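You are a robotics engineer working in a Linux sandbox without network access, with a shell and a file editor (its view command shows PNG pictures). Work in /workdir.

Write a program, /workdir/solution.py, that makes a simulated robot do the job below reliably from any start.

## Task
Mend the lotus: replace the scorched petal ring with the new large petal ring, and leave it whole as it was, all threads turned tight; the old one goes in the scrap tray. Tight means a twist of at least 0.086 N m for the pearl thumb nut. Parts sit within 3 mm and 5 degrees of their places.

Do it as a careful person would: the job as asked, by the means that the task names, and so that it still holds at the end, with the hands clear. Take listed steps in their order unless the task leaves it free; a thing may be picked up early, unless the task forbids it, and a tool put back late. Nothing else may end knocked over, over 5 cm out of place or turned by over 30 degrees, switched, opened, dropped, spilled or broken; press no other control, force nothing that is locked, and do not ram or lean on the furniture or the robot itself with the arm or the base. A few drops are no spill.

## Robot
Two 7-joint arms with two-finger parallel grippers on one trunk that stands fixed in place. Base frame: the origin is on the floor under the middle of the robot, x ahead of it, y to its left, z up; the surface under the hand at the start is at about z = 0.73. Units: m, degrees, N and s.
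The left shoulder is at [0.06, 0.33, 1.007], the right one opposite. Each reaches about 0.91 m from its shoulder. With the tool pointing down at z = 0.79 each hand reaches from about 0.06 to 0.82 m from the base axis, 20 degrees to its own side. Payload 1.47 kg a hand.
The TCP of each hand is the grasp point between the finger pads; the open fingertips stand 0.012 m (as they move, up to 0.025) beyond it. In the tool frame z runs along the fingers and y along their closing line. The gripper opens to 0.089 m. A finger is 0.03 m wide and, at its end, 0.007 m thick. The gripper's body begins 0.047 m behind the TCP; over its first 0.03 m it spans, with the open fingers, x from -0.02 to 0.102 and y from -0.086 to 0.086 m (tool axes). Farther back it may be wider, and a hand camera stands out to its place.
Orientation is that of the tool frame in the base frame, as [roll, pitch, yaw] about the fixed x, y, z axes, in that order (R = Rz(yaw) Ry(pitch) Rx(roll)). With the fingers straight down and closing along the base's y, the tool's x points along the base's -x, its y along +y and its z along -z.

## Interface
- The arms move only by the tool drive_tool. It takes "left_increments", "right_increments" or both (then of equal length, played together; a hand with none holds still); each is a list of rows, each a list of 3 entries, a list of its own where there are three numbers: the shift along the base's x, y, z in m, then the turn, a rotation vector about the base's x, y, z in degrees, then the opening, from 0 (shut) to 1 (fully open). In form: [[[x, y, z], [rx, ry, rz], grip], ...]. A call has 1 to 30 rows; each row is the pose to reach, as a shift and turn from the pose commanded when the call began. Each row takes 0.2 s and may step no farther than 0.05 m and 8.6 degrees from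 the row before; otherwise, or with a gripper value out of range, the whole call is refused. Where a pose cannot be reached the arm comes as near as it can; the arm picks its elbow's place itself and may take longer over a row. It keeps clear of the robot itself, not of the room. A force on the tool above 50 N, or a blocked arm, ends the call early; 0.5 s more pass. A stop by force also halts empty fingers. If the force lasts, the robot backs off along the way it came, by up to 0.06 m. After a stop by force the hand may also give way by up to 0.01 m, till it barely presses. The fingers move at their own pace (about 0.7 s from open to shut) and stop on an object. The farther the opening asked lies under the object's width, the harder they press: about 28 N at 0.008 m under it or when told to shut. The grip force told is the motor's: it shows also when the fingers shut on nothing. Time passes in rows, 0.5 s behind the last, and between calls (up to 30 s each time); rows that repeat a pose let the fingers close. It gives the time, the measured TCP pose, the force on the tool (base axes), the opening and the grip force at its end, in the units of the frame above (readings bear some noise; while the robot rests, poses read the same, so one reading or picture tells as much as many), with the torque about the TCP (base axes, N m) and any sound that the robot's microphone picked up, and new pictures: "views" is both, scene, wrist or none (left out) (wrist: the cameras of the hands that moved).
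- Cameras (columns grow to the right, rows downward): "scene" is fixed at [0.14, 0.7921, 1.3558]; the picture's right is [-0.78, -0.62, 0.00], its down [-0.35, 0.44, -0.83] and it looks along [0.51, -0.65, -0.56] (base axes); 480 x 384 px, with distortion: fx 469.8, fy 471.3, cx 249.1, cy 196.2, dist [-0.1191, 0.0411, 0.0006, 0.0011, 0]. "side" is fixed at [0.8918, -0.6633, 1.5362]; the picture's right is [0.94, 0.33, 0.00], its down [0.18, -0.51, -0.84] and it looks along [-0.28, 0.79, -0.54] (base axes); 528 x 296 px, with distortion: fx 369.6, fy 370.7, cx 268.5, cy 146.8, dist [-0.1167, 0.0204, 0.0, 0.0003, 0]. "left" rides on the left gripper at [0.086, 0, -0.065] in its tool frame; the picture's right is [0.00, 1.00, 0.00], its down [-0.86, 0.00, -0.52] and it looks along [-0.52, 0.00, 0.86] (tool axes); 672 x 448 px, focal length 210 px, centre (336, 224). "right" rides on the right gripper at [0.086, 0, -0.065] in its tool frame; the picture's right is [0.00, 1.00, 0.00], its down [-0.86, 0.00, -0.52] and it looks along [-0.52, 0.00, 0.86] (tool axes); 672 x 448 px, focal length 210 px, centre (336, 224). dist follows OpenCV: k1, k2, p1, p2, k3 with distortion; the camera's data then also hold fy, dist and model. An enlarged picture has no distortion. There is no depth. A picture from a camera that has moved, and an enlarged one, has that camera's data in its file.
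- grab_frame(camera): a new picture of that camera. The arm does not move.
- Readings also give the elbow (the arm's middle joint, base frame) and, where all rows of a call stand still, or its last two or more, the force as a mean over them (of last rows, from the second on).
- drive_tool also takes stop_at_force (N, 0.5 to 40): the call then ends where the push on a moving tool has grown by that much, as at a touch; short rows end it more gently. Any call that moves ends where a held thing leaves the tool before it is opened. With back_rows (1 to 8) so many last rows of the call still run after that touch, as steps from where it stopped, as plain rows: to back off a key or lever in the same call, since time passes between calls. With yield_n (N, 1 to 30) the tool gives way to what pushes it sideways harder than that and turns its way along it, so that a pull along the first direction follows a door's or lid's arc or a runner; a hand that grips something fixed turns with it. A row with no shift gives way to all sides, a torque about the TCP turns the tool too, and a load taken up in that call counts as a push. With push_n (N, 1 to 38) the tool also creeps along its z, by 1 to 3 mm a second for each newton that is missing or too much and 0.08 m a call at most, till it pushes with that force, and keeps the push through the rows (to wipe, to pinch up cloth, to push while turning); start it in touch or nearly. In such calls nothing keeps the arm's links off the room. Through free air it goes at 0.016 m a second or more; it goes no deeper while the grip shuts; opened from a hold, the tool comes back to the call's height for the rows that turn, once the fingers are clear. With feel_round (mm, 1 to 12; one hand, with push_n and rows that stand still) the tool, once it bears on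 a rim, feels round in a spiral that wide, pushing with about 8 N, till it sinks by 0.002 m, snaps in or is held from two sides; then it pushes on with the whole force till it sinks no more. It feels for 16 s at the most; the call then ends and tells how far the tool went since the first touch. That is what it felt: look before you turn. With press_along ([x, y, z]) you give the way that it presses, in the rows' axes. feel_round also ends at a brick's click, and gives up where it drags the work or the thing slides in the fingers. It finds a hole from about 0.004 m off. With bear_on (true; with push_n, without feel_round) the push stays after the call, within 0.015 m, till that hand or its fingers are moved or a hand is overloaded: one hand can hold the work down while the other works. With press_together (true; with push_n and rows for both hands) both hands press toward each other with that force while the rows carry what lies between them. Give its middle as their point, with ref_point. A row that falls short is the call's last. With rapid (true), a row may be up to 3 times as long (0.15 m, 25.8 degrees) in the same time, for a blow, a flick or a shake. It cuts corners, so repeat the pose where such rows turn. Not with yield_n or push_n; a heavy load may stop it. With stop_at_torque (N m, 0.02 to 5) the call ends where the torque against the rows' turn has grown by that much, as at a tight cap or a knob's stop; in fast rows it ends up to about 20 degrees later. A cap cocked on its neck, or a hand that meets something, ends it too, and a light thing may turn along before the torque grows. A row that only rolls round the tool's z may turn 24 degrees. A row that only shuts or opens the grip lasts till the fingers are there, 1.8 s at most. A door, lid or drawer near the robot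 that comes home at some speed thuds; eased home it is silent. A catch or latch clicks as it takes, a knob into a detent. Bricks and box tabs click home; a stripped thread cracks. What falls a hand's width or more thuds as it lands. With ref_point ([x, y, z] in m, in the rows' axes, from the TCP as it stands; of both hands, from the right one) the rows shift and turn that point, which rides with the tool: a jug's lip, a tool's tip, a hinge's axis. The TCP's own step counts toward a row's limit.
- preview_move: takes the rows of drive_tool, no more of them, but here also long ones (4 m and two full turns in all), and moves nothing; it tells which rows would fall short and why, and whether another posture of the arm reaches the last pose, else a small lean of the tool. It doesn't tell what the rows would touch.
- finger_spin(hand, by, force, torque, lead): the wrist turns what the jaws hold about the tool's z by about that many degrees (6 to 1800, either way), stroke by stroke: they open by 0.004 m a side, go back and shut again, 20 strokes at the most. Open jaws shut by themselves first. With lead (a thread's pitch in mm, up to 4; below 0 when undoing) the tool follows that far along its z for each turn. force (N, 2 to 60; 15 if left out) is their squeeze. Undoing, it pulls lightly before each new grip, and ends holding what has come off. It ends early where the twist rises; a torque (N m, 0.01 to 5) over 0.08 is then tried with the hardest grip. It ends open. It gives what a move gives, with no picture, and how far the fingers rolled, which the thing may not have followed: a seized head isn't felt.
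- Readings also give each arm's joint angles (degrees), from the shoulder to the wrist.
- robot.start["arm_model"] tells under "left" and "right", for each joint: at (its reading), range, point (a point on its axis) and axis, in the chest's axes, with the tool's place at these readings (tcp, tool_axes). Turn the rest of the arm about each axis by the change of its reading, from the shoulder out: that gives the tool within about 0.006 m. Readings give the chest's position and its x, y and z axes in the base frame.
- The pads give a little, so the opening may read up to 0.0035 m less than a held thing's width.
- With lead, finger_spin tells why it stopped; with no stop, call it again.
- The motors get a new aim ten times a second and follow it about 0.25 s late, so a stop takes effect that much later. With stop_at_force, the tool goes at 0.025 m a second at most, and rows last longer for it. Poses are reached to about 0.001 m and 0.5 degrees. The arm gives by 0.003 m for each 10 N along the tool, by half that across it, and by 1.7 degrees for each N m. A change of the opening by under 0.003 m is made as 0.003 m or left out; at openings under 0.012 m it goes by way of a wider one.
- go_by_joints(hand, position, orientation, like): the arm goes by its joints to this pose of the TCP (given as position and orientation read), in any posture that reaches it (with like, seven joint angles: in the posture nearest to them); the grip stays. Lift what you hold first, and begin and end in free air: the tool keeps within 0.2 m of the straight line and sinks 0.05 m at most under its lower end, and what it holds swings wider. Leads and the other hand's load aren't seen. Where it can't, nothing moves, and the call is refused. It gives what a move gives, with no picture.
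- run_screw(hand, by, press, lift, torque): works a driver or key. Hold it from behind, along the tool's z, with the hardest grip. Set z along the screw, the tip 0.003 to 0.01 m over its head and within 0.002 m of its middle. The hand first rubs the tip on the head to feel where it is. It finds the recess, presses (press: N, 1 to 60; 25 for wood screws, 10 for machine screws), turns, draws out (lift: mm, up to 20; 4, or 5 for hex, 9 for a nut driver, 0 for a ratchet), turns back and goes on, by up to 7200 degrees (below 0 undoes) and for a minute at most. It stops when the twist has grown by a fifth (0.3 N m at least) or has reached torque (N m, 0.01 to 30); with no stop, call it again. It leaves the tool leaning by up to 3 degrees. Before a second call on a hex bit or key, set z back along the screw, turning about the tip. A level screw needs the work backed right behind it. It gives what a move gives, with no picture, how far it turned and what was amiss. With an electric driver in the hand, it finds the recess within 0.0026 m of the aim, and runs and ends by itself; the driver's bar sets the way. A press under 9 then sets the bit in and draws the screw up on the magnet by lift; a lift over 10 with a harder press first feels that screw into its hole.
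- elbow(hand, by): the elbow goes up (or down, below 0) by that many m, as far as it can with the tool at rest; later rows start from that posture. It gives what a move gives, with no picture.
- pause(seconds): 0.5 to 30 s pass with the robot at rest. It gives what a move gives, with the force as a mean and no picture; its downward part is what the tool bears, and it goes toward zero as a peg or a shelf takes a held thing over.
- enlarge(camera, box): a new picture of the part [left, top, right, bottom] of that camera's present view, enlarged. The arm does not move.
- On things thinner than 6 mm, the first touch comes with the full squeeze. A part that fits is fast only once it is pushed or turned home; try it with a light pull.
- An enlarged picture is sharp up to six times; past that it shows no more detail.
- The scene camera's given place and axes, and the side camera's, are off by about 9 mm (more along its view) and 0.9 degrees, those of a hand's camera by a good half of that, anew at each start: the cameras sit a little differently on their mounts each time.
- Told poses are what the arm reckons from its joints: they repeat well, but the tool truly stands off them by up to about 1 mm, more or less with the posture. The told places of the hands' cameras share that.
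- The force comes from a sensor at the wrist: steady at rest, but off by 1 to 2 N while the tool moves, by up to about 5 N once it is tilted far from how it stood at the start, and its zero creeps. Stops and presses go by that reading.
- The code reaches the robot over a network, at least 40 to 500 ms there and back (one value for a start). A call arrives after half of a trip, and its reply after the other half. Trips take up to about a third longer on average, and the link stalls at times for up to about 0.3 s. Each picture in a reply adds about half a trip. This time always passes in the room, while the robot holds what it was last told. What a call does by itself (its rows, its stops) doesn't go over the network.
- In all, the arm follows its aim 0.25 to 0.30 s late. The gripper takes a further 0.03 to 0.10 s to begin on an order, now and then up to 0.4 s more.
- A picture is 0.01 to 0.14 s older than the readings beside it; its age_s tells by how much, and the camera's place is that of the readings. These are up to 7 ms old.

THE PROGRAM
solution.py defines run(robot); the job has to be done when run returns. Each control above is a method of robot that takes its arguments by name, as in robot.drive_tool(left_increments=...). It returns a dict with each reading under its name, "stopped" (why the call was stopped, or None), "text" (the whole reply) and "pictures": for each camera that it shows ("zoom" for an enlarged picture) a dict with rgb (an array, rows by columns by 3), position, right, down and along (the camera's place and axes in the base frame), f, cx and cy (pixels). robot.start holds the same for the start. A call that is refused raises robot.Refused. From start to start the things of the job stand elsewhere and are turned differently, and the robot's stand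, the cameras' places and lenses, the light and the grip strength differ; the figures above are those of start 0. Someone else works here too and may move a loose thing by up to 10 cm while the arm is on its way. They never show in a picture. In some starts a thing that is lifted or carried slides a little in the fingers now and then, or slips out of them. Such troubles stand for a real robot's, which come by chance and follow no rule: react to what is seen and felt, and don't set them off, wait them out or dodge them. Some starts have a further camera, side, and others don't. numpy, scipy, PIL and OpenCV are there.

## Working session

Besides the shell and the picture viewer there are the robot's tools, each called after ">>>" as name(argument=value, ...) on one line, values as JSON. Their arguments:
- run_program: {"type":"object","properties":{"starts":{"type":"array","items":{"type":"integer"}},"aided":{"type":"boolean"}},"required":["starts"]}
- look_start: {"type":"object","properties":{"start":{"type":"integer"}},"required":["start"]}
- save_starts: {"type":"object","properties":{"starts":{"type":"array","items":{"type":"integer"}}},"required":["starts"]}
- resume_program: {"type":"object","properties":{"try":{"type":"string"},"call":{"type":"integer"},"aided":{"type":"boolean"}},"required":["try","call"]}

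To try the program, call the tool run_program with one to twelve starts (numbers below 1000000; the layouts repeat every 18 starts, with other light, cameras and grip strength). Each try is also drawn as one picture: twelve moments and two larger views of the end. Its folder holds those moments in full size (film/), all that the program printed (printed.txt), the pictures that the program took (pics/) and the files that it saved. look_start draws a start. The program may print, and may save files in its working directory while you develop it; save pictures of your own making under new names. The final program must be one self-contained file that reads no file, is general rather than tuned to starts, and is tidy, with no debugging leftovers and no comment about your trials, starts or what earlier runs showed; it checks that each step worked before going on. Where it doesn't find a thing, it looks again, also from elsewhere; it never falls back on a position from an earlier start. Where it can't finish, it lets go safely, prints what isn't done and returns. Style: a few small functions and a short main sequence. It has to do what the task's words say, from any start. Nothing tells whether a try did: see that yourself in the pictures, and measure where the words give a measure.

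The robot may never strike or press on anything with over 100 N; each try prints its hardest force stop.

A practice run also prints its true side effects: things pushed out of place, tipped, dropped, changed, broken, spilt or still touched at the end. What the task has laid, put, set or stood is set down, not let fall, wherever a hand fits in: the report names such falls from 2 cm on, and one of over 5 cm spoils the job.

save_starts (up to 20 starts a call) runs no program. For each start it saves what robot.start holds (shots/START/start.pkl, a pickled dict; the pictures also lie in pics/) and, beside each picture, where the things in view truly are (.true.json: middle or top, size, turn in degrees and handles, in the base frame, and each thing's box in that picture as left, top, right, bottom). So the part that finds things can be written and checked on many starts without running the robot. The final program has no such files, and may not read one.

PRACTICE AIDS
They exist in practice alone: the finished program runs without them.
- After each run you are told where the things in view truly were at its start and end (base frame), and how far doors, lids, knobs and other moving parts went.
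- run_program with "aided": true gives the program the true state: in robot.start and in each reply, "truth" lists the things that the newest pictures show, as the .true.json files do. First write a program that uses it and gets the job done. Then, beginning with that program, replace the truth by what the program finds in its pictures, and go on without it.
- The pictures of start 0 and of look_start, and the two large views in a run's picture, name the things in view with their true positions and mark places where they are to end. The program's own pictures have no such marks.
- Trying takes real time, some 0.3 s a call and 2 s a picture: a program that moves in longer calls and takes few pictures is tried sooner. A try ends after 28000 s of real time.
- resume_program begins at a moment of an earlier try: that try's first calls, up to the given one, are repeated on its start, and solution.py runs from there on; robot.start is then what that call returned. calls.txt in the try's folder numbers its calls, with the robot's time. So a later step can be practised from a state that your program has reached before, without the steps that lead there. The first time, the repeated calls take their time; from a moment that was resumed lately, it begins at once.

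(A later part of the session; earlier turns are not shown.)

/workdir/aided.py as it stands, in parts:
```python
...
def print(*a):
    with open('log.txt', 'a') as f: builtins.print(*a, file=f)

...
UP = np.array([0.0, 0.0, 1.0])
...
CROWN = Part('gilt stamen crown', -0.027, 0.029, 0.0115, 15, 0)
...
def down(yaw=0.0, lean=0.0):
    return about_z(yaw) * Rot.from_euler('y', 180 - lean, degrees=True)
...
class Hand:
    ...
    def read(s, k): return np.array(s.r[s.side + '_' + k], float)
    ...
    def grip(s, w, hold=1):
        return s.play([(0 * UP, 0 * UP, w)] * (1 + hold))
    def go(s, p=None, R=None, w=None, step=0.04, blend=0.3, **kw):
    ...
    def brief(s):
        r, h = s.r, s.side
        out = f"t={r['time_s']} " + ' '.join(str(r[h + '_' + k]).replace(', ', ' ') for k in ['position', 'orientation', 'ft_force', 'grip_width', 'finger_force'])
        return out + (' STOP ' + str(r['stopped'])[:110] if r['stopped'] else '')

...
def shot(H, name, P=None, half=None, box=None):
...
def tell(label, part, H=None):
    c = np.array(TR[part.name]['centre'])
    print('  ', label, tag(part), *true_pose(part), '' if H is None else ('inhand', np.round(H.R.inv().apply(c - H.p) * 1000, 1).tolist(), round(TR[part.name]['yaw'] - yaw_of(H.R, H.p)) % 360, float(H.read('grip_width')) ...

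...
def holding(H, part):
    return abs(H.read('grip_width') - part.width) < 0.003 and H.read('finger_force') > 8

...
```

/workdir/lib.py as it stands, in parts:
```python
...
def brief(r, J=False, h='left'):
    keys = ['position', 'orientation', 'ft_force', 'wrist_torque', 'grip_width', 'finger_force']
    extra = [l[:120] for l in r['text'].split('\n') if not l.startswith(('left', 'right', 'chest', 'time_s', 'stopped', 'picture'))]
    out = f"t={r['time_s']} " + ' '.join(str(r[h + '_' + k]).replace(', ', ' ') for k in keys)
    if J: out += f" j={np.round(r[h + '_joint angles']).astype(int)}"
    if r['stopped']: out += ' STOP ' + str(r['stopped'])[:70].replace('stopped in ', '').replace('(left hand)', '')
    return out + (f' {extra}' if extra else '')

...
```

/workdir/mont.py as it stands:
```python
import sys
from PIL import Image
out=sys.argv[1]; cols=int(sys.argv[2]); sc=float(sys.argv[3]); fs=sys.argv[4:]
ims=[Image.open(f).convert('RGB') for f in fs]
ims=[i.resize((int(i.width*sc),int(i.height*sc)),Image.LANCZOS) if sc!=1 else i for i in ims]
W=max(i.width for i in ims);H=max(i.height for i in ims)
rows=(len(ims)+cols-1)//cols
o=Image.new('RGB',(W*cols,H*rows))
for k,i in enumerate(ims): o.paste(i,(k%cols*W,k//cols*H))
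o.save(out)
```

```bash
cd /workdir; f() { cut -c1-230 | sed 's/\[ /[/g; s/  */ /g; s/stopped in //; s/(left hand)//; s/; the commanded.*//; s/the force on the tool changed by as much as was asked/F/'; }; grep -B8 -A6 "t=304.2" runs/010_start1/log.txt | f;echo; grep -B5 "t=307.3" runs/010_start4/log.txt | f; echo;  grep -A5 "grip scorched" runs/010_start3/log.txt | f; grep -A5 "grip scorched" runs/010_start5/log.txt | f; echo; grep -A14 "nut down" runs/010_start6/log.txt | f; echo; grep -h inhand runs/010*/log.txt | python -c "
import sys,re,collections
d=collections.defaultdict(list)
for l in sys.stdin:
    m=re.match(r'\s+(\w+) (\w+) \[.*?\] (\S+) (\d+) \(.inhand., \[(.*?)\], (\d+), (\S+)\)',l)
    d[m[2]].append((m[1],int(m[4]),eval(m[5]),m[7]))
import numpy as np
for k,v in d.items():
    med=np.median([x[2] for x in v],axis=0)
    print(k,med,[x for x in v if x[1]>1 or np.abs(np.array(x[2])-med).max()>1.6])
"; grep -c "pull False" runs/010*/log.txt | tr '\n' ' '
```

```text
 lower 15.0:[-0.1 -0.1 -0.3] 12.7:[-0.2 0.2 -0.3] 10.7:[-0.4 0. -0.5] 8.8:[-0.2 0.1 -0.3] 6.4:[-0.4 0. 0.1] 4.7:[-0.1 -0.1 -0.1] 3.1:[-0.6 -0.3 -0.2] 1.1:[-0.2 0. -0.2] 0.3:[-0.3 0.1 -0.3] shift [0. 0.]
seat t=283.9 [0.6982 0.0794 0.8302] [-179.9 0.1 -179.5] [-0.1 -0.5 0.4] 0.0448 27.4 STOP row 6 : F
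 seated silver [0.698 0.08 0.795] -67.0 0 
 view small [0.518 0.16 0.73 ] -97.0 0 
 best 36 0.1 [0. 0. -1.]
grip small t=299.3 [0.5176 0.1603 0.766] [179.9 0.0 -164.3] [-0.2 -0.5 -0.1] 0.0352 27.2
 lift small [0.518 0.16 0.742] -97.0 0 ('inhand', [-0.9, 0.0, 27.0], 247, 0.0352)
 best 44 0.9 [0. 0. -1.]
EVENT t=304.2 [0.6986 0.0802 0.8937] [179.8 -0.1 -157.9] [-0.4 -0.2 -0.1] 0.0282 6.7 STOP row 5 : the held thing left the tool
 hover small [0.698 0.082 0.905] -96.0 17 ('inhand', [-0.2, 1.6, -32.8], 242, 0.0282)
hover t=305.1 [0.6983 0.0805 0.8892] [179.8 -0.1 -157.9] [-0.4 -0.2 -0.3] 0.0282 6.7 [0.0003 0.0005 0.0003]
 view small [0.528 -0.049 0.724] 3.0 30 
LYING BADLY

 view gilt [0.469 0.12 0.73 ] -61.0 0 
 best 41 0.6 [0. 0. -1.]
grip gilt t=303.1 [0.4693 0.1205 0.7664] [-180.0 -0.2 -166.1] [-0.2 0.4 0.4] 0.028 18.2
 lift gilt [0.469 0.12 0.742] -61.0 0 ('inhand', [-0.3, 0.4, 26.7], 285, 0.028)
 best 33 0.2 [0. 0. -1.]
EVENT t=307.3 [0.5978 0.0802 0.8935] [179.9 -0.3 -171.8] [-0.1 0.3 -0.3] 0.0208 0.1 STOP row 4 : the held thing left the tool

grip scorched t=209.8 [0.6477 0.1296 0.8164] [179.9 0.1 -157.6] [0.2 0.0 0.0] 0.0544 27.8
 best 168 27.3 [0.21 -0.12 -0.97]
 held scorched [0.737 0.114 0.822] -62.0 4 ('inhand', [-0.5, -0.1, 19.2], 248, 0.0544)
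put t=222.6 [0.7405 0.113 0.8361] [-179.7 -4.1 -130.0] [0.1 0.1 0.0] 0.0544 27.8 0.0722
 put scorched [0.764 0.087 0.734] -68.0 0 
 view large [0.68 0.299 0.732] -130.0 0 
grip scorched t=183.6 [0.6474 0.0799 0.8164] [-179.9 0.1 -157.3] [0.0 0.0 0.3] 0.0543 24.5
 best 182 172.4 [0.21 -0.12 -0.97]
 held scorched [0.66 -0.053 0.832] -77.0 4 ('inhand', [-0.6, -0.2, 20.4], 248, 0.0543)
put t=196.4 [0.6641 -0.0543 0.8439] [-179.4 -3.5 -144.7] [0.1 0.0 0.1] 0.0543 25.2 0.08
 put scorched [0.694 -0.059 0.734] -78.0 0 
 view large [0.622 0.213 0.732] -22.0 0 

nut down t=458.1 [0.5978 0.0803 0.8739] [179.9 -0.1 120.2] [-3.3 0.4 3.0] 0.0184 28.0 0.0061
first t=461.6 [0.5975 0.0797 0.8731] [179.8 0.0 179.8] [-3.7 -1.4 4.0] 0.0184 28.1
 pull True 1.1:[-2.5 -1.1 2.1] 1.1:[-1.6 -1.9 -1.6] 1.1:[-0.9 -2.4 -3.2] 1.1:[0.9 -3.3 -6.5] 0.0184
turn t=476.2 [0.5977 0.0799 0.8762] [180.0 0.0 179.6] [-0.6 -3.3 0.7] 0.0184 28.2
turn t=485.5 [0.5976 0.0797 0.8753] [-180.0 0.0 179.7] [-0.4 -3.0 0.6] 0.0184 28.0
turn t=494.7 [0.5976 0.0799 0.8746] [-180.0 -0.2 179.9] [-3.1 -2.5 0.7] 0.0184 27.8
EVENT t=501.5 [0.5984 0.0802 0.8745] [179.9 0.1 33.1] [-0.6 -1.3 0.2] 0.0184 27.8 STOP row 5 : the torque grew by the amount asked
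turn t=501.5 [0.5984 0.0802 0.8745] [179.9 0.1 33.1] [-0.6 -1.3 0.2] 0.0184 27.8 STOP row 5 : the torque grew by the amount asked
spin t=558.2 [0.5987 0.0794 0.873] [179.5 -0.2 -55.1] [0.4 -0.4 0.5] 0.0283 0.0 STOP the twist at the wrist rose to the torque asked for ['fingers rolled: 858.0']
END [('large', -180.0, 0, np.float64(0.786)), ('silver', -67.0, 0, np.float64(0.795)), ('small', -90.0, 0, np.float64(0.804)), ('gilt', -67.0, 0, np.float64(0.813)), ('jade', -90.0, 0, np.float64(0.822)), ('pearl', 140.0, 0, np.fl

pearl [ 0.25 -0.1  16.7 ] [('held', 122, (31.5, -22.5, 28.3), '0.007'), ('held', 0, (0.0, 0.5, 20.2), '0.0188')]
jade [-0.4   0.   26.75] []
gilt [ 0.    0.05 27.3 ] [('hover', 0, (0.1, 0.6, 29.3), '0.0279'), ('hover', 180, (269.2, 14.2, 151.0), '0.0208')]
small [-0.05  0.15 26.55] [('hover', 17, (-0.2, 1.6, -32.8), '0.0282'), ('hover', 1, (0.4, 0.4, 21.4), '0.0348')]
silver [-0.05  0.1  25.6 ] [('held', 0, (-0.4, -0.4, 20.4), '0.0446'), ('held', 1, (-0.1, 0.8, 22.5), '0.0448')]
scorched [-0.2  -0.05 20.55] [('held', 3, (-0.2, 0.7, 16.8), '0.0544'), ('held', 0, (0.3, 0.8, 17.7), '0.0544'), ('held', 0, (1.2, 0.0, 22.3), '0.0542'), ('held', 4, (-0.5, -0.1, 19.2), '0.0544'), ('held', 4, (-0.6, -0.2, 20.4), '0.0543')]
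large [-0.4   0.2  20.75] []
runs/010_start0/log.txt:1 runs/010_start1/log.txt:1 runs/010_start10/log.txt:1 runs/010_start13/log.txt:1 runs/010_start15/log.txt:1 runs/010_start2/log.txt:1 runs/010_start3/log.txt:1 runs/010_start4/log.txt:1 runs/010_start5/log.txt:1 runs/010_start6/log.txt:1 runs/010_start8/log.txt:1 runs/010_start9/log.txt:1 
```

```bash
cd /workdir; awk '$2>298 && $2<310' runs/010_start4/calls.txt; python - <<'E'
import pickle
d=pickle.load(open('runs/006_start0/seat_scorched.pkl','rb'))
print(d['state']['stopped']); print(d['state']['text'][-600:])
E
cat > /tmp/exp.py <<'E'

def run(robot):
    H = Hand(robot, 'left')
    shot(H, 'a'); tell('a', CROWN, H)
    p = H.ap.copy()
    H.grip(CROWN.width - UNDER); print('grip', H.brief())
    H.go(p + UP * 0.012)
    shot(H, 'b'); tell('lift', CROWN, H)
    H.go([*p[:2], 0.893]); print(H.brief())
    H.go([0.598, 0.08, 0.893], down(8)); print(H.brief())
    for k in range(3):
        shot(H, 'c'); tell('after', CROWN, H)
    for k in range(6):
        if not holding(H, CROWN): break
        H.go([0.469 if k % 2 == 0 else 0.598, 0.12, 0.893]); shot(H, 'd'); tell('more', CROWN, H)
    builtins.print(open('log.txt').read())
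E
(sed '/^def run/,$d' aided.py; echo "UNDER = 0.008"; cat /tmp/exp.py) > solution.py
```

```text
217 299.2 s drive_tool
218 299.3 s enlarge
219 301.6 s drive_tool
220 303.1 s drive_tool
221 303.9 s drive_tool
222 304.0 s enlarge
223 305.7 s drive_tool
224 307.3 s drive_tool
225 308.2 s drive_tool
226 308.3 s enlarge
227 309.5 s drive_tool
stopped in row 12 (left hand): the force on the tool changed by as much as was asked; the commanded pose now lies on the row's line, as far along as the tool got
_orientation: [-179.9, 0.0, 135.1]
right_ft_force: [0.0, 0.3, -0.2]
right_wrist_torque: [-0.04, -0.01, 0.01]
right_grip_width: 0.0887
right_finger_force: 0.0
right_joint angles: [11.3, -30.2, -6.7, 122.9, -3.4, 87.3, -129.5]
right_elbow: [-0.0391, -0.356, 1.286]
left joints allow a turn about the tool's z of: [40.0, -350.0]
chest position: [0.0001, -0.0001, 1.0071]
chest axes: [[1.0, 0.0, -0.0001], [0.0, 1.0, 0.0], [0.0001, 0.0, 1.0]]
stopped in row 12 (left hand): the force on the tool changed by as much as was asked; the commanded pose now lies on the row's line, as far along as the tool got
```

>>> resume_program(try="010_start4", call=219, aided=true)

```text
start 4: the program ran to its end; ended at 309 s after 9 calls; force stops 0; side effects: none; picture: runs/011_start4/film.png
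truly, at the start (base frame, m): large petal ring middle [0.588, 0.265, 0.741], turned -158.0 degrees; silver petal ring middle [0.598, 0.08, 0.804], turned -67.0 degrees; small petal ring middle [0.598, 0.08, 0.813], turned -90.0 degrees; gilt stamen crown middle [0.598, 0.08, 0.822], turned -67.0 degrees; jade seed pod middle [0.598, 0.08, 0.831], turned -90.0 degrees; pearl thumb nut middle [0.598, 0.08, 0.851], turned -90.0 degrees; scorched petal ring middle [0.598, 0.08, 0.795], turned -90.0 degrees; scrap dish top [0.699, 0.036, 0.734], turned 174.0 degrees; long roller middle [0.575, -0.241, 0.761], turned -180.0 degrees; short roller middle [0.647, -0.23, 0.761], turned -180.0 degrees
truly, at the end (base frame, m): large petal ring middle [0.598, 0.08, 0.795], turned -178.0 degrees; silver petal ring middle [0.598, 0.08, 0.804], turned -65.0 degrees; small petal ring middle [0.598, 0.08, 0.813], turned -88.0 degrees; gilt stamen crown middle [0.534, 0.06, 0.745], turned 5.0 degrees; jade seed pod middle [0.468, 0.04, 0.739], turned -108.0 degrees; pearl thumb nut middle [0.518, -0.03, 0.741], turned -160.0 degrees; scorched petal ring middle [0.699, 0.036, 0.743], turned -97.0 degrees; scrap dish top [0.699, 0.036, 0.734], turned 174.0 degrees; scrap tray middle [0.699, 0.036, 0.742], turned 174.0 degrees; bronze bearing middle [0.733, -0.17, 0.739], turned -90.0 degrees; lotus leaflet middle [0.917, 0.16, 0.863], turned -94.0 degrees; long roller middle [0.575, -0.241, 0.761], turned -180.0 degrees; short roller middle [0.647, -0.23, 0.761], turned -180.0 degrees; roller rest middle [0.61, -0.24, 0.746], turned -90.0 degrees; bronze bearing middle [0.801, -0.17, 0.739], turned -90.0 degrees; white nylon saddle middle [0.733, -0.24, 0.749], turned -90.0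 degrees
   a gilt [0.469 0.12  0.73 ] -61.0 0 ('inhand', [0.0, -0.6, 27.2], 285, 0.0428)
grip t=303.3 [0.469 0.1205 0.7664] [-179.9 -0.2 -166.1] [-0.1 0.4 0.2] 0.028 18.3
   lift gilt [0.469 0.12  0.742] -61.0 0 ('inhand', [-0.1, -0.3, 27.7], 285, 0.028)
t=306.1 [0.4686 0.1203 0.8933] [-180.0 -0.3 -166.1] [-0.2 0.2 -0.2] 0.028 18.6
EVENT t=307.6 [0.5983 0.0792 0.893] [-179.8 0.0 -171.7] [0.0 0.5 -0.1] 0.0208 0.0 STOP stopped in row 4 (left hand): the held thing left the tool; the commanded pose is now the measured one ['heard: thud']
t=307.6 [0.5983 0.0792 0.893] [-179.8 0.0 -171.7] [0.0 0.5 -0.1] 0.0208 0.0 STOP stopped in row 4 (left hand): the held thing left the tool; the commanded pose is now the measured one
   after gilt [0.535 0.06  0.726] 5.0 90 ('inhand', [65.4, -9.3, 148.0], 357, 0.0208)
   after gilt [0.534 0.06  0.726] 5.0 90 ('inhand', [66.4, -9.2, 148.0], 357, 0.0208)
   after gilt [0.534 0.06  0.726] 5.0 90 ('inhand', [66.4, -9.2, 148.0], 357, 0.0208)
```

```bash
cd /workdir; cat > /tmp/exp.py <<'E'

def run(robot):
    H = Hand(robot, 'left')
    p = H.ap.copy()
    H.grip(0.028 - UNDER); print('grip', H.brief())
    H.go(p + UP * 0.012)
    H.go([*p[:2], 0.893]); print(H.brief())
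    for k in range(1, 14):
        H.go([p[0] + 0.01 * k, p[1] - 0.003 * k, 0.893])
        shot(H, 'c', H.p - UP * 0.02, 0.04); tell(f'after {H.r["time_s"]} {H.read("finger_force")}', CROWN, H)
        if H.read('finger_force') < 2: break
    shot(H, 'c'); tell('after', CROWN, H)
    builtins.print(open('log.txt').read())
E
(sed '/^def run/,$d' aided.py; echo "UNDER = 0.002"; cat /tmp/exp.py) > solution.py
```

```text
(no output)
```

>>> resume_program(try="010_start4", call=219, aided=true)

```text
start 4: the program ran to its end; ended at 323 s after 30 calls; force stops 0; side effects: lotus stamens is still touched; picture: runs/012_start4/film.png
truly, at the start (base frame, m): large petal ring middle [0.588, 0.265, 0.741], turned -158.0 degrees; silver petal ring middle [0.598, 0.08, 0.804], turned -67.0 degrees; small petal ring middle [0.598, 0.08, 0.813], turned -90.0 degrees; gilt stamen crown middle [0.598, 0.08, 0.822], turned -67.0 degrees; jade seed pod middle [0.598, 0.08, 0.831], turned -90.0 degrees; pearl thumb nut middle [0.598, 0.08, 0.851], turned -90.0 degrees; scorched petal ring middle [0.598, 0.08, 0.795], turned -90.0 degrees; scrap dish top [0.699, 0.036, 0.734], turned 174.0 degrees; long roller middle [0.575, -0.241, 0.761], turned -180.0 degrees; short roller middle [0.647, -0.23, 0.761], turned -180.0 degrees
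truly, at the end (base frame, m): large petal ring middle [0.598, 0.08, 0.795], turned 180.0 degrees; silver petal ring middle [0.598, 0.08, 0.804], turned -67.0 degrees; small petal ring middle [0.598, 0.08, 0.813], turned -90.0 degrees; gilt stamen crown middle [0.599, 0.082, 0.865], turned -61.0 degrees; jade seed pod middle [0.468, 0.04, 0.739], turned -108.0 degrees; pearl thumb nut middle [0.518, -0.03, 0.741], turned -160.0 degrees; scorched petal ring middle [0.699, 0.036, 0.743], turned -97.0 degrees; scrap dish top [0.699, 0.036, 0.734], turned 174.0 degrees; scrap tray middle [0.699, 0.036, 0.742], turned 174.0 degrees; bronze bearing middle [0.733, -0.17, 0.739], turned -90.0 degrees; lotus leaflet middle [0.917, 0.16, 0.863], turned -94.0 degrees; long roller middle [0.575, -0.241, 0.761], turned -180.0 degrees; short roller middle [0.647, -0.23, 0.761], turned -180.0 degrees; roller rest middle [0.61, -0.24, 0.746], turned -90.0 degrees; bronze bearing middle [0.801, -0.17, 0.739], turned -90.0 degrees; white nylon saddle middle [0.733, -0.24, 0.749], turned -90.0 degrees
grip t=303.6 [0.469 0.1207 0.7663] [-179.9 -0.2 -166.1] [-0.2 0.2 0.3] 0.028 16.5
t=305.7 [0.4682 0.1202 0.8934] [-180.0 -0.2 -166.0] [0.1 -0.1 0.1] 0.028 16.8
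   after 306.6 16.0 gilt [0.479 0.118 0.857] -61.0 0 ('inhand', [-0.6, 0.2, 27.0], 285, 0.028)
   after 307.9 16.3 gilt [0.49  0.114 0.857] -61.0 0 ('inhand', [-0.4, -0.2, 27.3], 285, 0.028)
   after 309.2 16.3 gilt [0.499 0.112 0.857] -61.0 0 ('inhand', [-0.0, 0.1, 27.3], 285, 0.028)
   after 310.5 16.4 gilt [0.509 0.108 0.856] -61.0 0 ('inhand', [-0.1, -0.2, 26.8], 285, 0.028)
   after 311.9 16.5 gilt [0.519 0.105 0.856] -61.0 0 ('inhand', [0.3, -0.1, 27.3], 285, 0.028)
   after 313.2 16.7 gilt [0.529 0.103 0.857] -61.0 0 ('inhand', [-0.3, 0.3, 27.4], 285, 0.028)
   after 314.6 17.0 gilt [0.539 0.099 0.857] -61.0 0 ('inhand', [0.1, -0.6, 27.0], 285, 0.028)
   after 315.9 16.3 gilt [0.549 0.097 0.856] -61.0 0 ('inhand', [0.3, 0.2, 27.0], 285, 0.028)
   after 317.2 16.6 gilt [0.559 0.093 0.856] -61.0 0 ('inhand', [-0.1, -0.8, 26.6], 285, 0.028)
   after 318.5 16.6 gilt [0.569 0.091 0.857] -61.0 0 ('inhand', [-0.0, 0.2, 27.3], 285, 0.028)
   after 319.8 16.9 gilt [0.579 0.088 0.857] -61.0 0 ('inhand', [-0.1, 0.4, 27.5], 285, 0.028)
   after 321.1 16.1 gilt [0.589 0.085 0.856] -61.0 0 ('inhand', [-0.1, 0.7, 27.8], 285, 0.028)
   after 322.4 16.7 gilt [0.599 0.082 0.856] -61.0 0 ('inhand', [-0.4, 0.1, 27.8], 285, 0.028)
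   after gilt [0.599 0.082 0.856] -61.0 0 ('inhand', [-0.4, 0.1, 27.8], 285, 0.028)
```

```bash
cd /workdir; cat > /tmp/exp.py <<'E'

def run(robot):
    H = Hand(robot, 'left')
    p = H.ap.copy()
    H.grip(0.028 - UNDER); print('grip', H.brief())
    H.go(p + UP * 0.012)
    H.go([*p[:2], 0.893]); print(H.brief())
    H.go([0.598, 0.08, 0.893], down(8)); print(H.brief())
    for k in range(2):
        shot(H, 'c'); tell('after', CROWN, H)
    builtins.print(open('log.txt').read())
E
(sed '/^def run/,$d' aided.py; echo "UNDER = 0.002"; cat /tmp/exp.py) > solution.py
```

```text
(no output)
```

>>> resume_program(try="010_start4", call=219, aided=true)

```text
start 4: the program ran to its end; ended at 308 s after 6 calls; force stops 0; side effects: lotus stamens is still touched; picture: runs/013_start4/film.png
truly, at the start (base frame, m): large petal ring middle [0.588, 0.265, 0.741], turned -158.0 degrees; silver petal ring middle [0.598, 0.08, 0.804], turned -67.0 degrees; small petal ring middle [0.598, 0.08, 0.813], turned -90.0 degrees; gilt stamen crown middle [0.598, 0.08, 0.822], turned -67.0 degrees; jade seed pod middle [0.598, 0.08, 0.831], turned -90.0 degrees; pearl thumb nut middle [0.598, 0.08, 0.851], turned -90.0 degrees; scorched petal ring middle [0.598, 0.08, 0.795], turned -90.0 degrees; scrap dish top [0.699, 0.036, 0.734], turned 174.0 degrees; long roller middle [0.575, -0.241, 0.761], turned -180.0 degrees; short roller middle [0.647, -0.23, 0.761], turned -180.0 degrees
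truly, at the end (base frame, m): large petal ring middle [0.598, 0.08, 0.795], turned 180.0 degrees; silver petal ring middle [0.598, 0.08, 0.804], turned -67.0 degrees; small petal ring middle [0.598, 0.08, 0.813], turned -90.0 degrees; gilt stamen crown middle [0.598, 0.08, 0.866], turned -67.0 degrees; jade seed pod middle [0.468, 0.04, 0.739], turned -108.0 degrees; pearl thumb nut middle [0.518, -0.03, 0.741], turned -160.0 degrees; scorched petal ring middle [0.699, 0.036, 0.743], turned -97.0 degrees; scrap dish top [0.699, 0.036, 0.734], turned 174.0 degrees; scrap tray middle [0.699, 0.036, 0.742], turned 174.0 degrees; bronze bearing middle [0.733, -0.17, 0.739], turned -90.0 degrees; lotus leaflet middle [0.917, 0.16, 0.863], turned -94.0 degrees; long roller middle [0.575, -0.241, 0.761], turned -180.0 degrees; short roller middle [0.647, -0.23, 0.761], turned -180.0 degrees; roller rest middle [0.61, -0.24, 0.746], turned -90.0 degrees; bronze bearing middle [0.801, -0.17, 0.739], turned -90.0 degrees; white nylon saddle middle [0.733, -0.24, 0.749], turned -90.0 degrees
grip t=303.6 [0.469 0.1207 0.7663] [-179.9 -0.2 -166.1] [-0.2 0.2 0.3] 0.028 16.5
t=305.7 [0.468 0.1209 0.893] [-180.0 -0.3 -166.1] [-0.1 0.2 -0.3] 0.028 16.8
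t=307.3 [0.5974 0.0797 0.893] [-179.9 0.2 -171.9] [0.0 0.3 -0.5] 0.028 16.4
   after gilt [0.599 0.08  0.857] -67.0 0 ('inhand', [-1.5, 0.1, 27.0], 285, 0.028)
   after gilt [0.599 0.08  0.857] -67.0 0 ('inhand', [-1.5, 0.1, 27.0], 285, 0.028)
```

```bash
cd /workdir; ls runs/010_start0/*.png | sed 's/.*\///; s/.png//' | tr '\n' ' '; python mont.py v/m1.png 2 1.1 runs/010_start0/005_fingers_low.png runs/010_start0/002_fingers_high.png runs/010_start2/005_fingers_low.png runs/010_start5/002_fingers_high.png
```

```text
000_survey_full 001_survey_zoom 002_fingers_high 003_above_full 004_above_zoom 005_fingers_low 006_on_pearl 007_grip_pearl 008_held_pearl 009_put_pearl 010_on_jade 011_held_jade 012_put_jade 013_on_gilt 014_held_gilt 015_put_gilt 016_on_small 017_held_small 018_put_small 019_on_silver 020_held_silver 021_put_silver 022_view_tray 023_on_scorched 024_carry_tray 025_held_scorched 026_put_scorched 027_view_large 028_wide_large 029_near_large 030_lift_large 031_hover_large 032_seat_large 033_view_silver 034_wide_silver 035_near_silver 036_lift_silver 037_hover_silver 038_seat_silver 039_view_small 040_wide_small 041_near_small 042_lift_small 043_hover_small 044_seat_small 045_view_gilt 046_wide_gilt 047_near_gilt 048_lift_gilt 049_hover_gilt 050_seat_gilt 051_view_jade 052_wide_jade 053_near_jade 054_lift_jade 055_hover_jade 056_seat_jade 057_view_pearl 058_wide_pearl 059_near_pearl 060_lift_pearl 061_hover_pearl 062_seat_pearl film 
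```

View /workdir/v/m1.png

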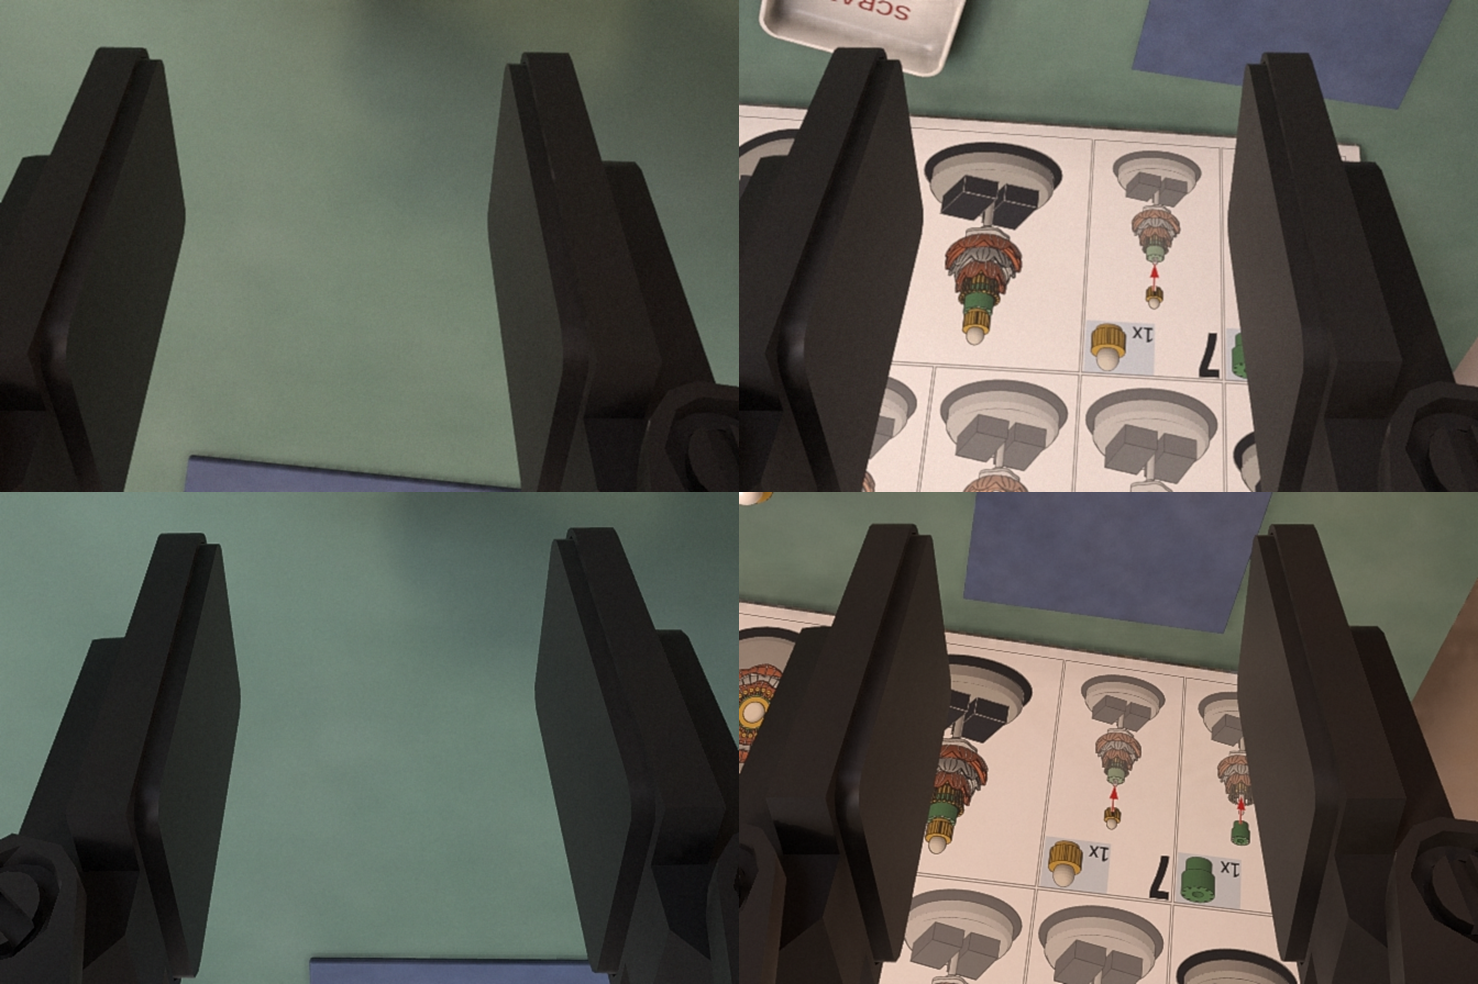

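```bash
cd /workdir; d=runs/010_start0; python - <<'E'
from PIL import Image
d='runs/010_start0/'
o=Image.new('RGB',(1500,1100))
for k,(n,h) in enumerate([('029_near_large',160),('021_put_silver',160),('018_put_small',140),('015_put_gilt',120),('012_put_jade',100),('009_put_pearl',100)]):
    i=Image.open(d+n+'.png').crop((336-h,224-int(h*1.1),336+h,224+int(h*1.1))).resize((500,550),Image.BICUBIC)
    o.paste(i,(k%3*500,k//3*550))
o.save('v/m1.png')
E
python mont.py v/m2.png 3 0.75 runs/010_start1/*bad*.png runs/010_start4/*bad*.png runs/010_start1/*lost*.png runs/010_start1/009*.png
```

```text
(no output)
```

View /workdir/v/m1.png

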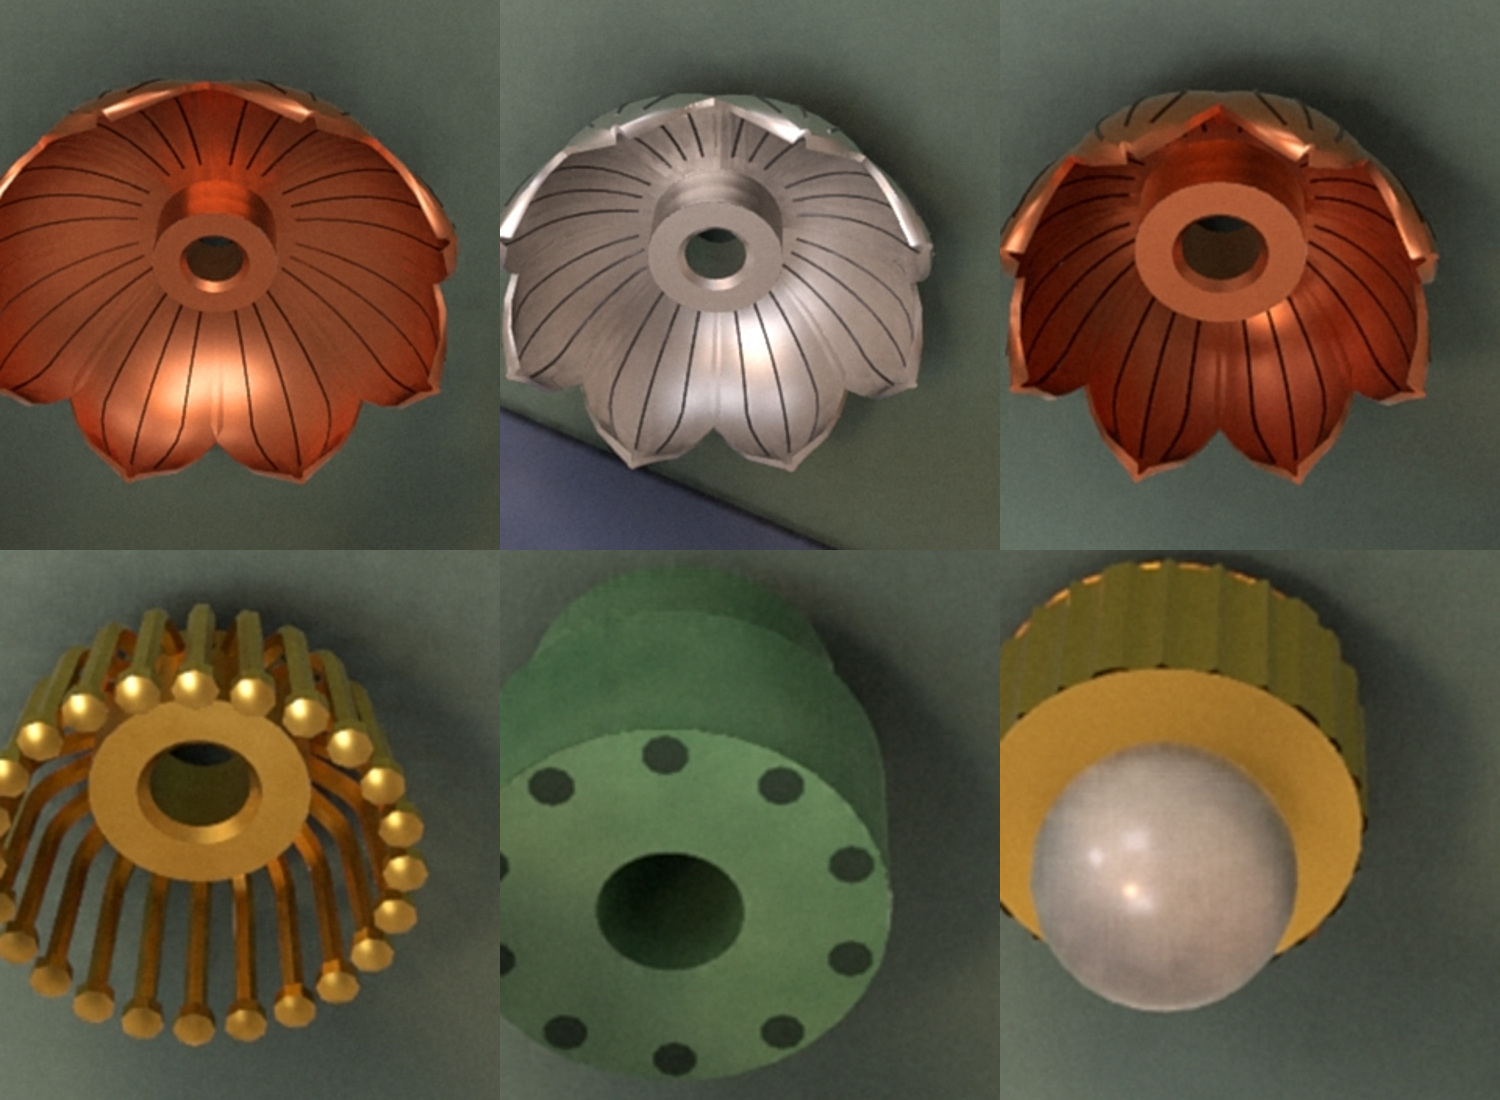

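View /workdir/v/m2.png

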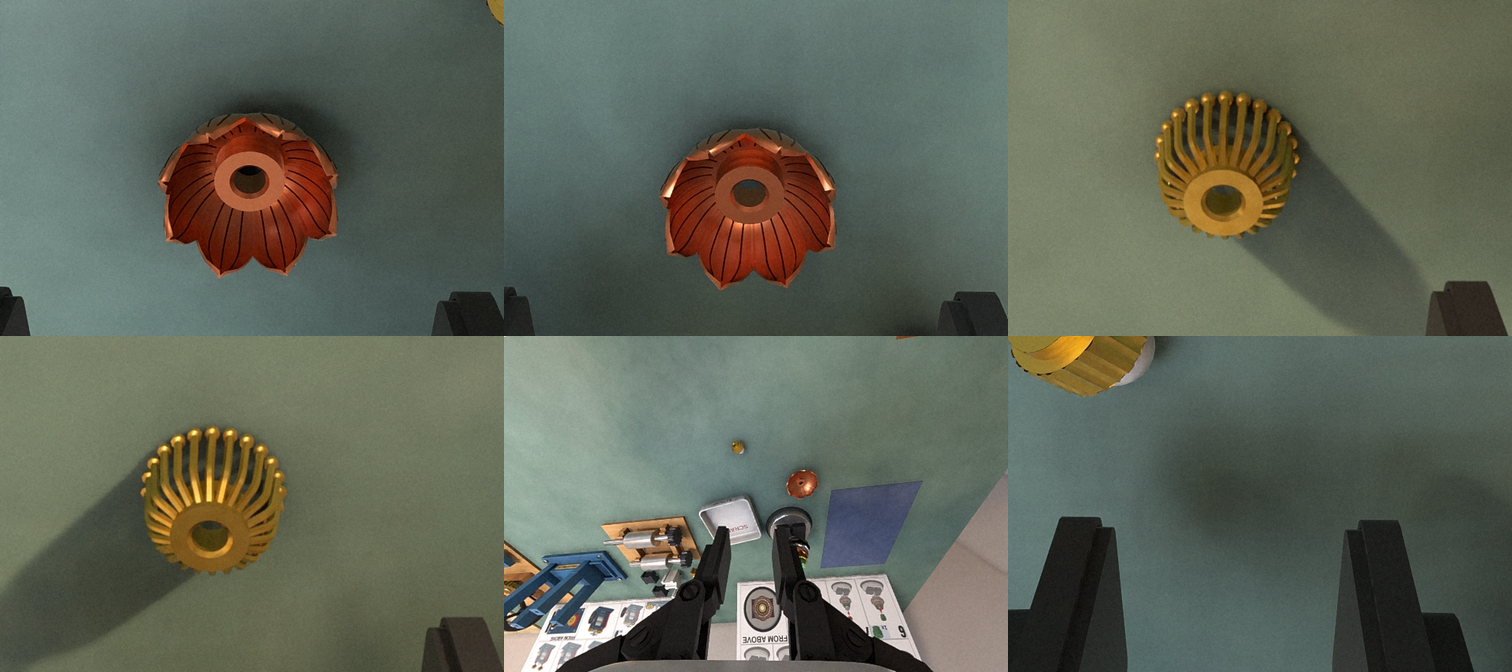

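```bash
cd /workdir; cat > vis.py <<'E'
import numpy as np, cv2
from collections import namedtuple
from scipy.spatial.transform import Rotation as Rot

UP = np.array([0.0, 0.0, 1.0])
MM = 0.001
Pose = namedtuple('Pose', 'at turn')
Shape = namedtuple('Shape', 'skin normals lines tangents facing dark')

def unit(v):
    return v / (np.linalg.norm(v, axis=-1, keepdims=True) + 1e-12)

def about_z(a): return Rot.from_euler('z', a, degrees=True)

def polar(r, angle, h):
    r, angle, h = np.broadcast_arrays(r, np.radians(angle), h)
    return np.stack([r * np.cos(angle), r * np.sin(angle), h], -1) * MM

def resample(points, step):
    points = np.array(points, float)
    way = np.r_[0, np.cumsum(np.linalg.norm(np.diff(points, axis=0), axis=1))]
    n = max(2, round(way[-1] / step))
    return np.stack([np.interp((np.arange(n) + 0.5) / n * way[-1], way, c) for c in points.T], -1)

def lathe(profile, step=0.45):
    """Points and normals of the surface swept by an outline of (radius, height)."""
    r, h = resample(profile, step).T[:, :, None]
    angle = np.linspace(0, 360, int(2 * np.pi * r.max() / step), endpoint=False)
    normals = polar(np.gradient(h, axis=0), angle, -np.gradient(r, axis=0))
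    return polar(r, angle, h).reshape(-1, 3), unit(normals).reshape(-1, 3)

def ball(centre, radius):
    a = np.linspace(0, np.pi, 30)
    points, normals = lathe(np.c_[np.sin(a), -np.cos(a)] * radius, min(0.45, radius / 5))
    return points + centre, normals

def line(points, facing=0.0, dark=False, step=0.5):
    points = resample(points, step * MM)
    return points, unit(np.gradient(points, axis=0)), np.broadcast_to(facing, points.shape), np.full(len(points), dark)

def circle(r, h, centre=0.0, step=0.5):
    return line(polar(r, np.arange(0, 361, 3), h) + centre, step=step)

def shape(skins, lines):
    return Shape(*[np.concatenate(c) for c in zip(*skins)], *[np.concatenate(c) for c in zip(*lines)])

class View:
    def __init__(self, picture, mount=None):
        self.rgb, self.f = picture['rgb'], picture['f']
        self.centre = np.array([picture['cx'], picture['cy']]) - 0.5
        self.turn = Rot.from_matrix(np.array([picture['right'], picture['down'], picture['along']]).T)
        self.eye = np.array(picture['position'], float)
        if mount is not None:
            self.eye, self.turn = self.eye + self.turn.apply(mount.at), self.turn * mount.turn
        self.axes = self.turn.as_matrix()
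        self.tone = cv2.GaussianBlur(np.sqrt(self.rgb.astype(np.float32) + 4), (0, 0), 1.0)

    def project(self, points):
        q = (points - self.eye) @ self.axes
        return self.centre + self.f * q[..., :2] / np.maximum(q[..., 2:], 1e-3)

    def scale(self, point):
        return self.f / ((point - self.eye) @ self.axes[:, 2])

    def meet(self, pixel, z):
        ray = self.axes @ np.r_[(pixel - self.centre) / self.f, 1]
        return self.eye + ray * (z - self.eye[2]) / ray[2]

def sample(image, pixels):
    return cv2.remap(image, pixels.astype(np.float32), None, cv2.INTER_LINEAR, borderMode=cv2.BORDER_REPLICATE)

def place(pose, points):
    return points @ pose.turn.as_matrix().T + pose.at

def outline(view, shape, pose):
    """The lines and contours of a shape that a view shows: points, tangents and which are dark lines."""
    eye = pose.turn.inv().apply(view.eye - pose.at)
    sight = unit(eye - shape.skin)
    limb = np.flatnonzero(abs(np.sum(sight * shape.normals, 1)) < 0.025)
    front = np.sum(unit(eye - shape.lines) * shape.facing, 1) > 0.2 * np.linalg.norm(shape.facing, axis=1) - 1e-6
    points = np.r_[shape.skin[limb], shape.lines[front]]
    tangents = np.r_[np.cross(sight[limb], shape.normals[limb]), shape.tangents[front]]
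    dark = np.r_[np.zeros(len(limb), bool), shape.dark[front]]
    both = np.r_[points, shape.skin]
    cells = (view.project(place(pose, both)) / (view.scale(pose.at) * 0.6 * MM)).astype(int)
    cells -= cells.min(0)
    depth = np.linalg.norm(both - eye, axis=1)
    nearest = np.full(cells.max(0) + 1, 9, np.float32)
    np.minimum.at(nearest, tuple(cells[len(points):].T), depth[len(points):])
    nearest = cv2.dilate(cv2.erode(nearest, np.ones((2, 2))), np.ones((3, 3)))
    keep = depth[:len(points)] < nearest[tuple(cells[:len(points)].T)] + 1.2 * MM
    return points[keep], tangents[keep], dark[keep]

def traced(view, pose, points, tangents):
    pixels = view.project(place(pose, points))
    along = unit(view.project(place(pose, points + tangents * 1e-4)) - pixels)
    return pixels, along[:, ::-1] * [-1, 1]

def grain(view, shrink):
    """The direction of the picture's edges as a doubled angle, weighted by how clear they are."""
    tone = cv2.resize(view.tone, None, fx=shrink, fy=shrink, interpolation=cv2.INTER_AREA)
    gx, gy = cv2.Scharr(tone, -1, 1, 0) / 32, cv2.Scharr(tone, -1, 0, 1) / 32
    xx, yy, xy = (cv2.GaussianBlur(a.sum(2), (0, 0), 0.7) for a in (gx * gx, gy * gy, gx * gy))
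    return np.dstack([xx - yy, 2 * xy]) / (xx + yy + 0.03)[..., None]

def doubled(normals):
    return np.c_[normals[:, 0] ** 2 - normals[:, 1] ** 2, 2 * normals[:, 0] * normals[:, 1]]

def search(view, shape, poses, reach, cell=0.5 * MM):
    """Slide each pose over the picture; give (score, pose) of the best places, best first."""
    shrink = min(1.0, 1 / (view.scale(poses[0].at) * cell))
    n = int(reach * view.scale(poses[0].at) * shrink) + 1
    field = np.pad(grain(view, shrink), [(2 * n, 2 * n), (2 * n, 2 * n), (0, 0)])
    found = []
    for pose in poses:
        pixels, normals = traced(view, pose, *outline(view, shape, pose)[:2])
        cells = np.round((pixels + 0.5) * shrink - 0.5).astype(int) + n
        inside = ((cells >= 0) & (cells < np.array(field.shape[1::-1]) - 2 * n)).all(1)
        if inside.sum() < 20: continue
        low, high = cells[inside].min(0), cells[inside].max(0) + 1
        stamp = np.zeros((*(high - low)[::-1], 2), np.float32)
        np.add.at(stamp, tuple((cells[inside] - low).T[::-1]), doubled(normals[inside]) / len(cells))
        scores = cv2.matchTemplate(field[low[1]:high[1] + 2 * n, low[0]:high[0] + 2 * n], stamp, cv2.TM_CCORR)
        _, score, _, spot = cv2.minMaxLoc(scores)
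        at = view.meet(view.project(pose.at) + (np.array(spot) - n) / shrink, pose.at[2])
        found.append((score, Pose(at, pose.turn)))
    return sorted(found, key=lambda f: -f[0])

def edges(view, pixels, normals, dark, reach):
    """How far along its normal the nearest clear edge or dark line lies from each pixel, and how clear it is."""
    steps = np.arange(-reach - 2, reach + 2.1, 0.5)
    cut = sample(view.tone, pixels[:, None] + normals[:, None] * steps[:, None])
    slope = np.linalg.norm(cut[:, 5:-3] - cut[:, 3:-5], axis=2)
    dip = np.maximum(0, (cut[:, 8:] + cut[:, :-8] - 2 * cut[:, 4:-4]).mean(2))
    clear, steps = np.where(dark[:, None], dip * 0.5, slope), steps[4:-4]
    peak = np.zeros_like(clear)
    peak[:, 1:-1] = clear[:, 1:-1] * (clear[:, 1:-1] >= np.maximum(clear[:, 2:], clear[:, :-2]))
    k = np.clip(np.argmax(np.sqrt(peak) * np.exp(-(steps / reach) ** 2), 1), 1, len(steps) - 2)
    a, b, c = (clear[np.arange(len(k)), k + d] for d in (-1, 0, 1))
    top = peak[np.arange(len(k)), k]
    return steps[k] + np.clip(0.25 * (a - c) / (a - 2 * b + c - 1e-9), -0.25, 0.25), top ** 2 / (top ** 2 + 0.03)

def moved(pose, step):
    return Pose(pose.at + step[:3] * MM, Rot.from_rotvec(step[3:], degrees=True) * pose.turn)

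def refine(views, shape, pose, spread):
    """Fit a pose to the edges; spread is how far (mm, degrees) each of its six numbers may be off."""
    step = np.zeros(6)
    for reach in (1.2, 0.9, 0.6, 0.45, 0.3, 0.3):
        now = moved(pose, step)
        rows, gaps, weights = [], [], []
        for view in views:
            points, tangents, dark = outline(view, shape, now)
            pixels, normals = traced(view, now, points, tangents)
            size = view.scale(now.at) * MM
            gap, clear = edges(view, pixels, normals, dark, max(2, round(reach * size)))
            shifts = [view.project(place(moved(pose, step + 0.1 * e), points)) - pixels for e in np.eye(6)]
            rows.append(np.sum(np.array(shifts) * normals, 2).T * 10 / size)
            gaps.append(gap / size)
            weights.append(clear * ((pixels > 2) & (pixels < np.array(view.rgb.shape[1::-1]) - 3)).all(1))
        rows, gaps, weights = np.concatenate(rows), np.concatenate(gaps), np.concatenate(weights)
        change = np.zeros(6)
        for _ in range(4):
            w = weights / (1 + ((gaps - rows @ change) / (reach / 3)) ** 2) ** 2 * 10
            prior = 1 / np.square(spread)
            change = np.linalg.solve(rows.T * w @ rows + np.diag(prior), rows.T * w @ gaps - prior * step)
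        step += change
    return float(np.mean(weights * np.exp(-((gaps - rows @ change) / 0.15) ** 2))), moved(pose, step)
E
cat > dev.py <<'E'
import pickle, glob, numpy as np, cv2
from PIL import Image
from vis import *
NAMES = dict(pearl='pearl thumb nut', jade='jade seed pod', gilt='gilt stamen crown', small='small petal ring', silver='silver petal ring', scorched='scorched petal ring', large='large petal ring')
HALF = dict(pearl=.011, jade=.009, gilt=.0089, small=.0094, silver=.0094, scorched=.0094, large=.0094)
RUNS = sorted(glob.glob('runs/010_*')) + ['runs/009_start11', 'runs/009_start14', 'runs/009_start16']
def entries(run, *pats):
    out = []
    for e in pickle.load(open(run + '/log.pkl', 'rb')):
        if any(p in e['name'] for p in pats):
            e['run'] = run; e['kind'], e['part'] = (e['name'].split('_') + [''])[1:3]; out.append(e)
    return out
def picture(e):
    return dict(e['pic'], rgb=np.array(Image.open(f"{e['run']}/{e['name']}.png").convert('RGB')))
def true_pose(e, part=None):
    t = e['truth'][NAMES[part or e['part']]]
    yaw = -67.5 if t['yaw'] == -67 and e['kind'] == 'on' else t['yaw']
    return Pose(np.array([*t['centre'][:2], t['foot_top_z'][0]]), about_z(yaw))
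def draw(view, shp, pose, k=2, half=None, img=None):
    if img is None: img = cv2.resize(view.rgb, None, fx=k, fy=k, interpolation=cv2.INTER_CUBIC)
    p, t, d = outline(view, shp, pose)
    for (u, v), dd in zip((view.project(place(pose, p)) + 0.5) * k - 0.5, d):
        cv2.circle(img, (int(round(u * 4)), int(round(v * 4))), 4, (0, 255, 255) if dd else (255, 0, 255), -1, cv2.LINE_AA, 2)
    if half:
        c = ((view.project(place(pose, UP * 0.01)) + .5) * k); h = int(half * view.scale(pose.at) * k)
        img = cv2.getRectSubPix(img, (2 * h, 2 * h), (float(c[0]), float(c[1])))
    return img
def sheet(imgs, name, cols=3, size=500):
    o = Image.new('RGB', (size * cols, size * ((len(imgs) + cols - 1) // cols)))
    for k, i in enumerate(imgs):
        i = Image.fromarray(i); s = size / max(i.size)
        o.paste(i.resize((int(i.width * s), int(i.height * s)), Image.LANCZOS), (k % cols * size, k // cols * size))
    o.save(name)
E
cat > t1.py <<'E'
from dev import *
import time
def pod(ro=10, rb=3.5, rd=8.2, dr=1.0):
    return shape([lathe([(rb,0),(7,0),(7,9),(ro,9),(ro,18),(rb,18),(rb,0)])], [circle(ro,18), circle(rb,18)] + [circle(dr, 18, polar(rd, a, 0)) for a in range(0,360,36)])
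hub = shape([lathe([(3.3,0),(7,0),(7,9),(3.3,9),(3.3,0)])], [circle(7,9), circle(4,9)])
ims=[]
for run in RUNS[:2]:
  for e in entries(run, 'put_jade', 'put_silver', 'on_jade'):
    v = View(picture(e)); s = pod() if e['part']=='jade' else hub
    p0 = true_pose(e); t=time.time()
    f = search(v, s, [Pose(p0.at, about_z(a)*p0.turn) for a in (range(0,36,6) if e['part']=='jade' else [0])], 0.012)
    t1=time.time()
    sc, p = refine([v], s, f[0][1], [5,5,5,.1,.1,5])
    print(e['name'], round(f[0][0],2), round(sc,2), np.round((p.at-p0.at)*1000,1), np.round((p.turn*p0.turn.inv()).as_rotvec(degrees=True),1), t1-t, time.time()-t1)
    ims.append(draw(v, s, p, 3, 0.016))
sheet(ims,'v/m1.png')
E
python t1.py
```

```text
010_on_jade 0.25 0.28 [ 0.  -6.6 -0.6] [ 0.   0.  -0.1] 0.06562042236328125 0.06102585792541504
012_put_jade 0.29 0.23 [-0.4 -6.5 -0.8] [0.  0.  8.2] 0.05887484550476074 0.06030106544494629
021_put_silver 0.64 0.27 [-1.4 -7.6  2.1] [-0. -0.  0.] 0.012573480606079102 0.030593156814575195
011_on_jade 0.42 0.4 [-0.6 -4.3  2.8] [ 0.  -0.  -1.7] 0.060787200927734375 0.06722784042358398
013_put_jade 0.45 0.51 [-2.1 -4.8  5.1] [-0.   0.  -1.2] 0.07987833023071289 0.08206462860107422
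022_put_silver 0.66 0.25 [ 1.2 -3.7  0. ] [-0.  0.  0.] 0.01741480827331543 0.04083061218261719
```

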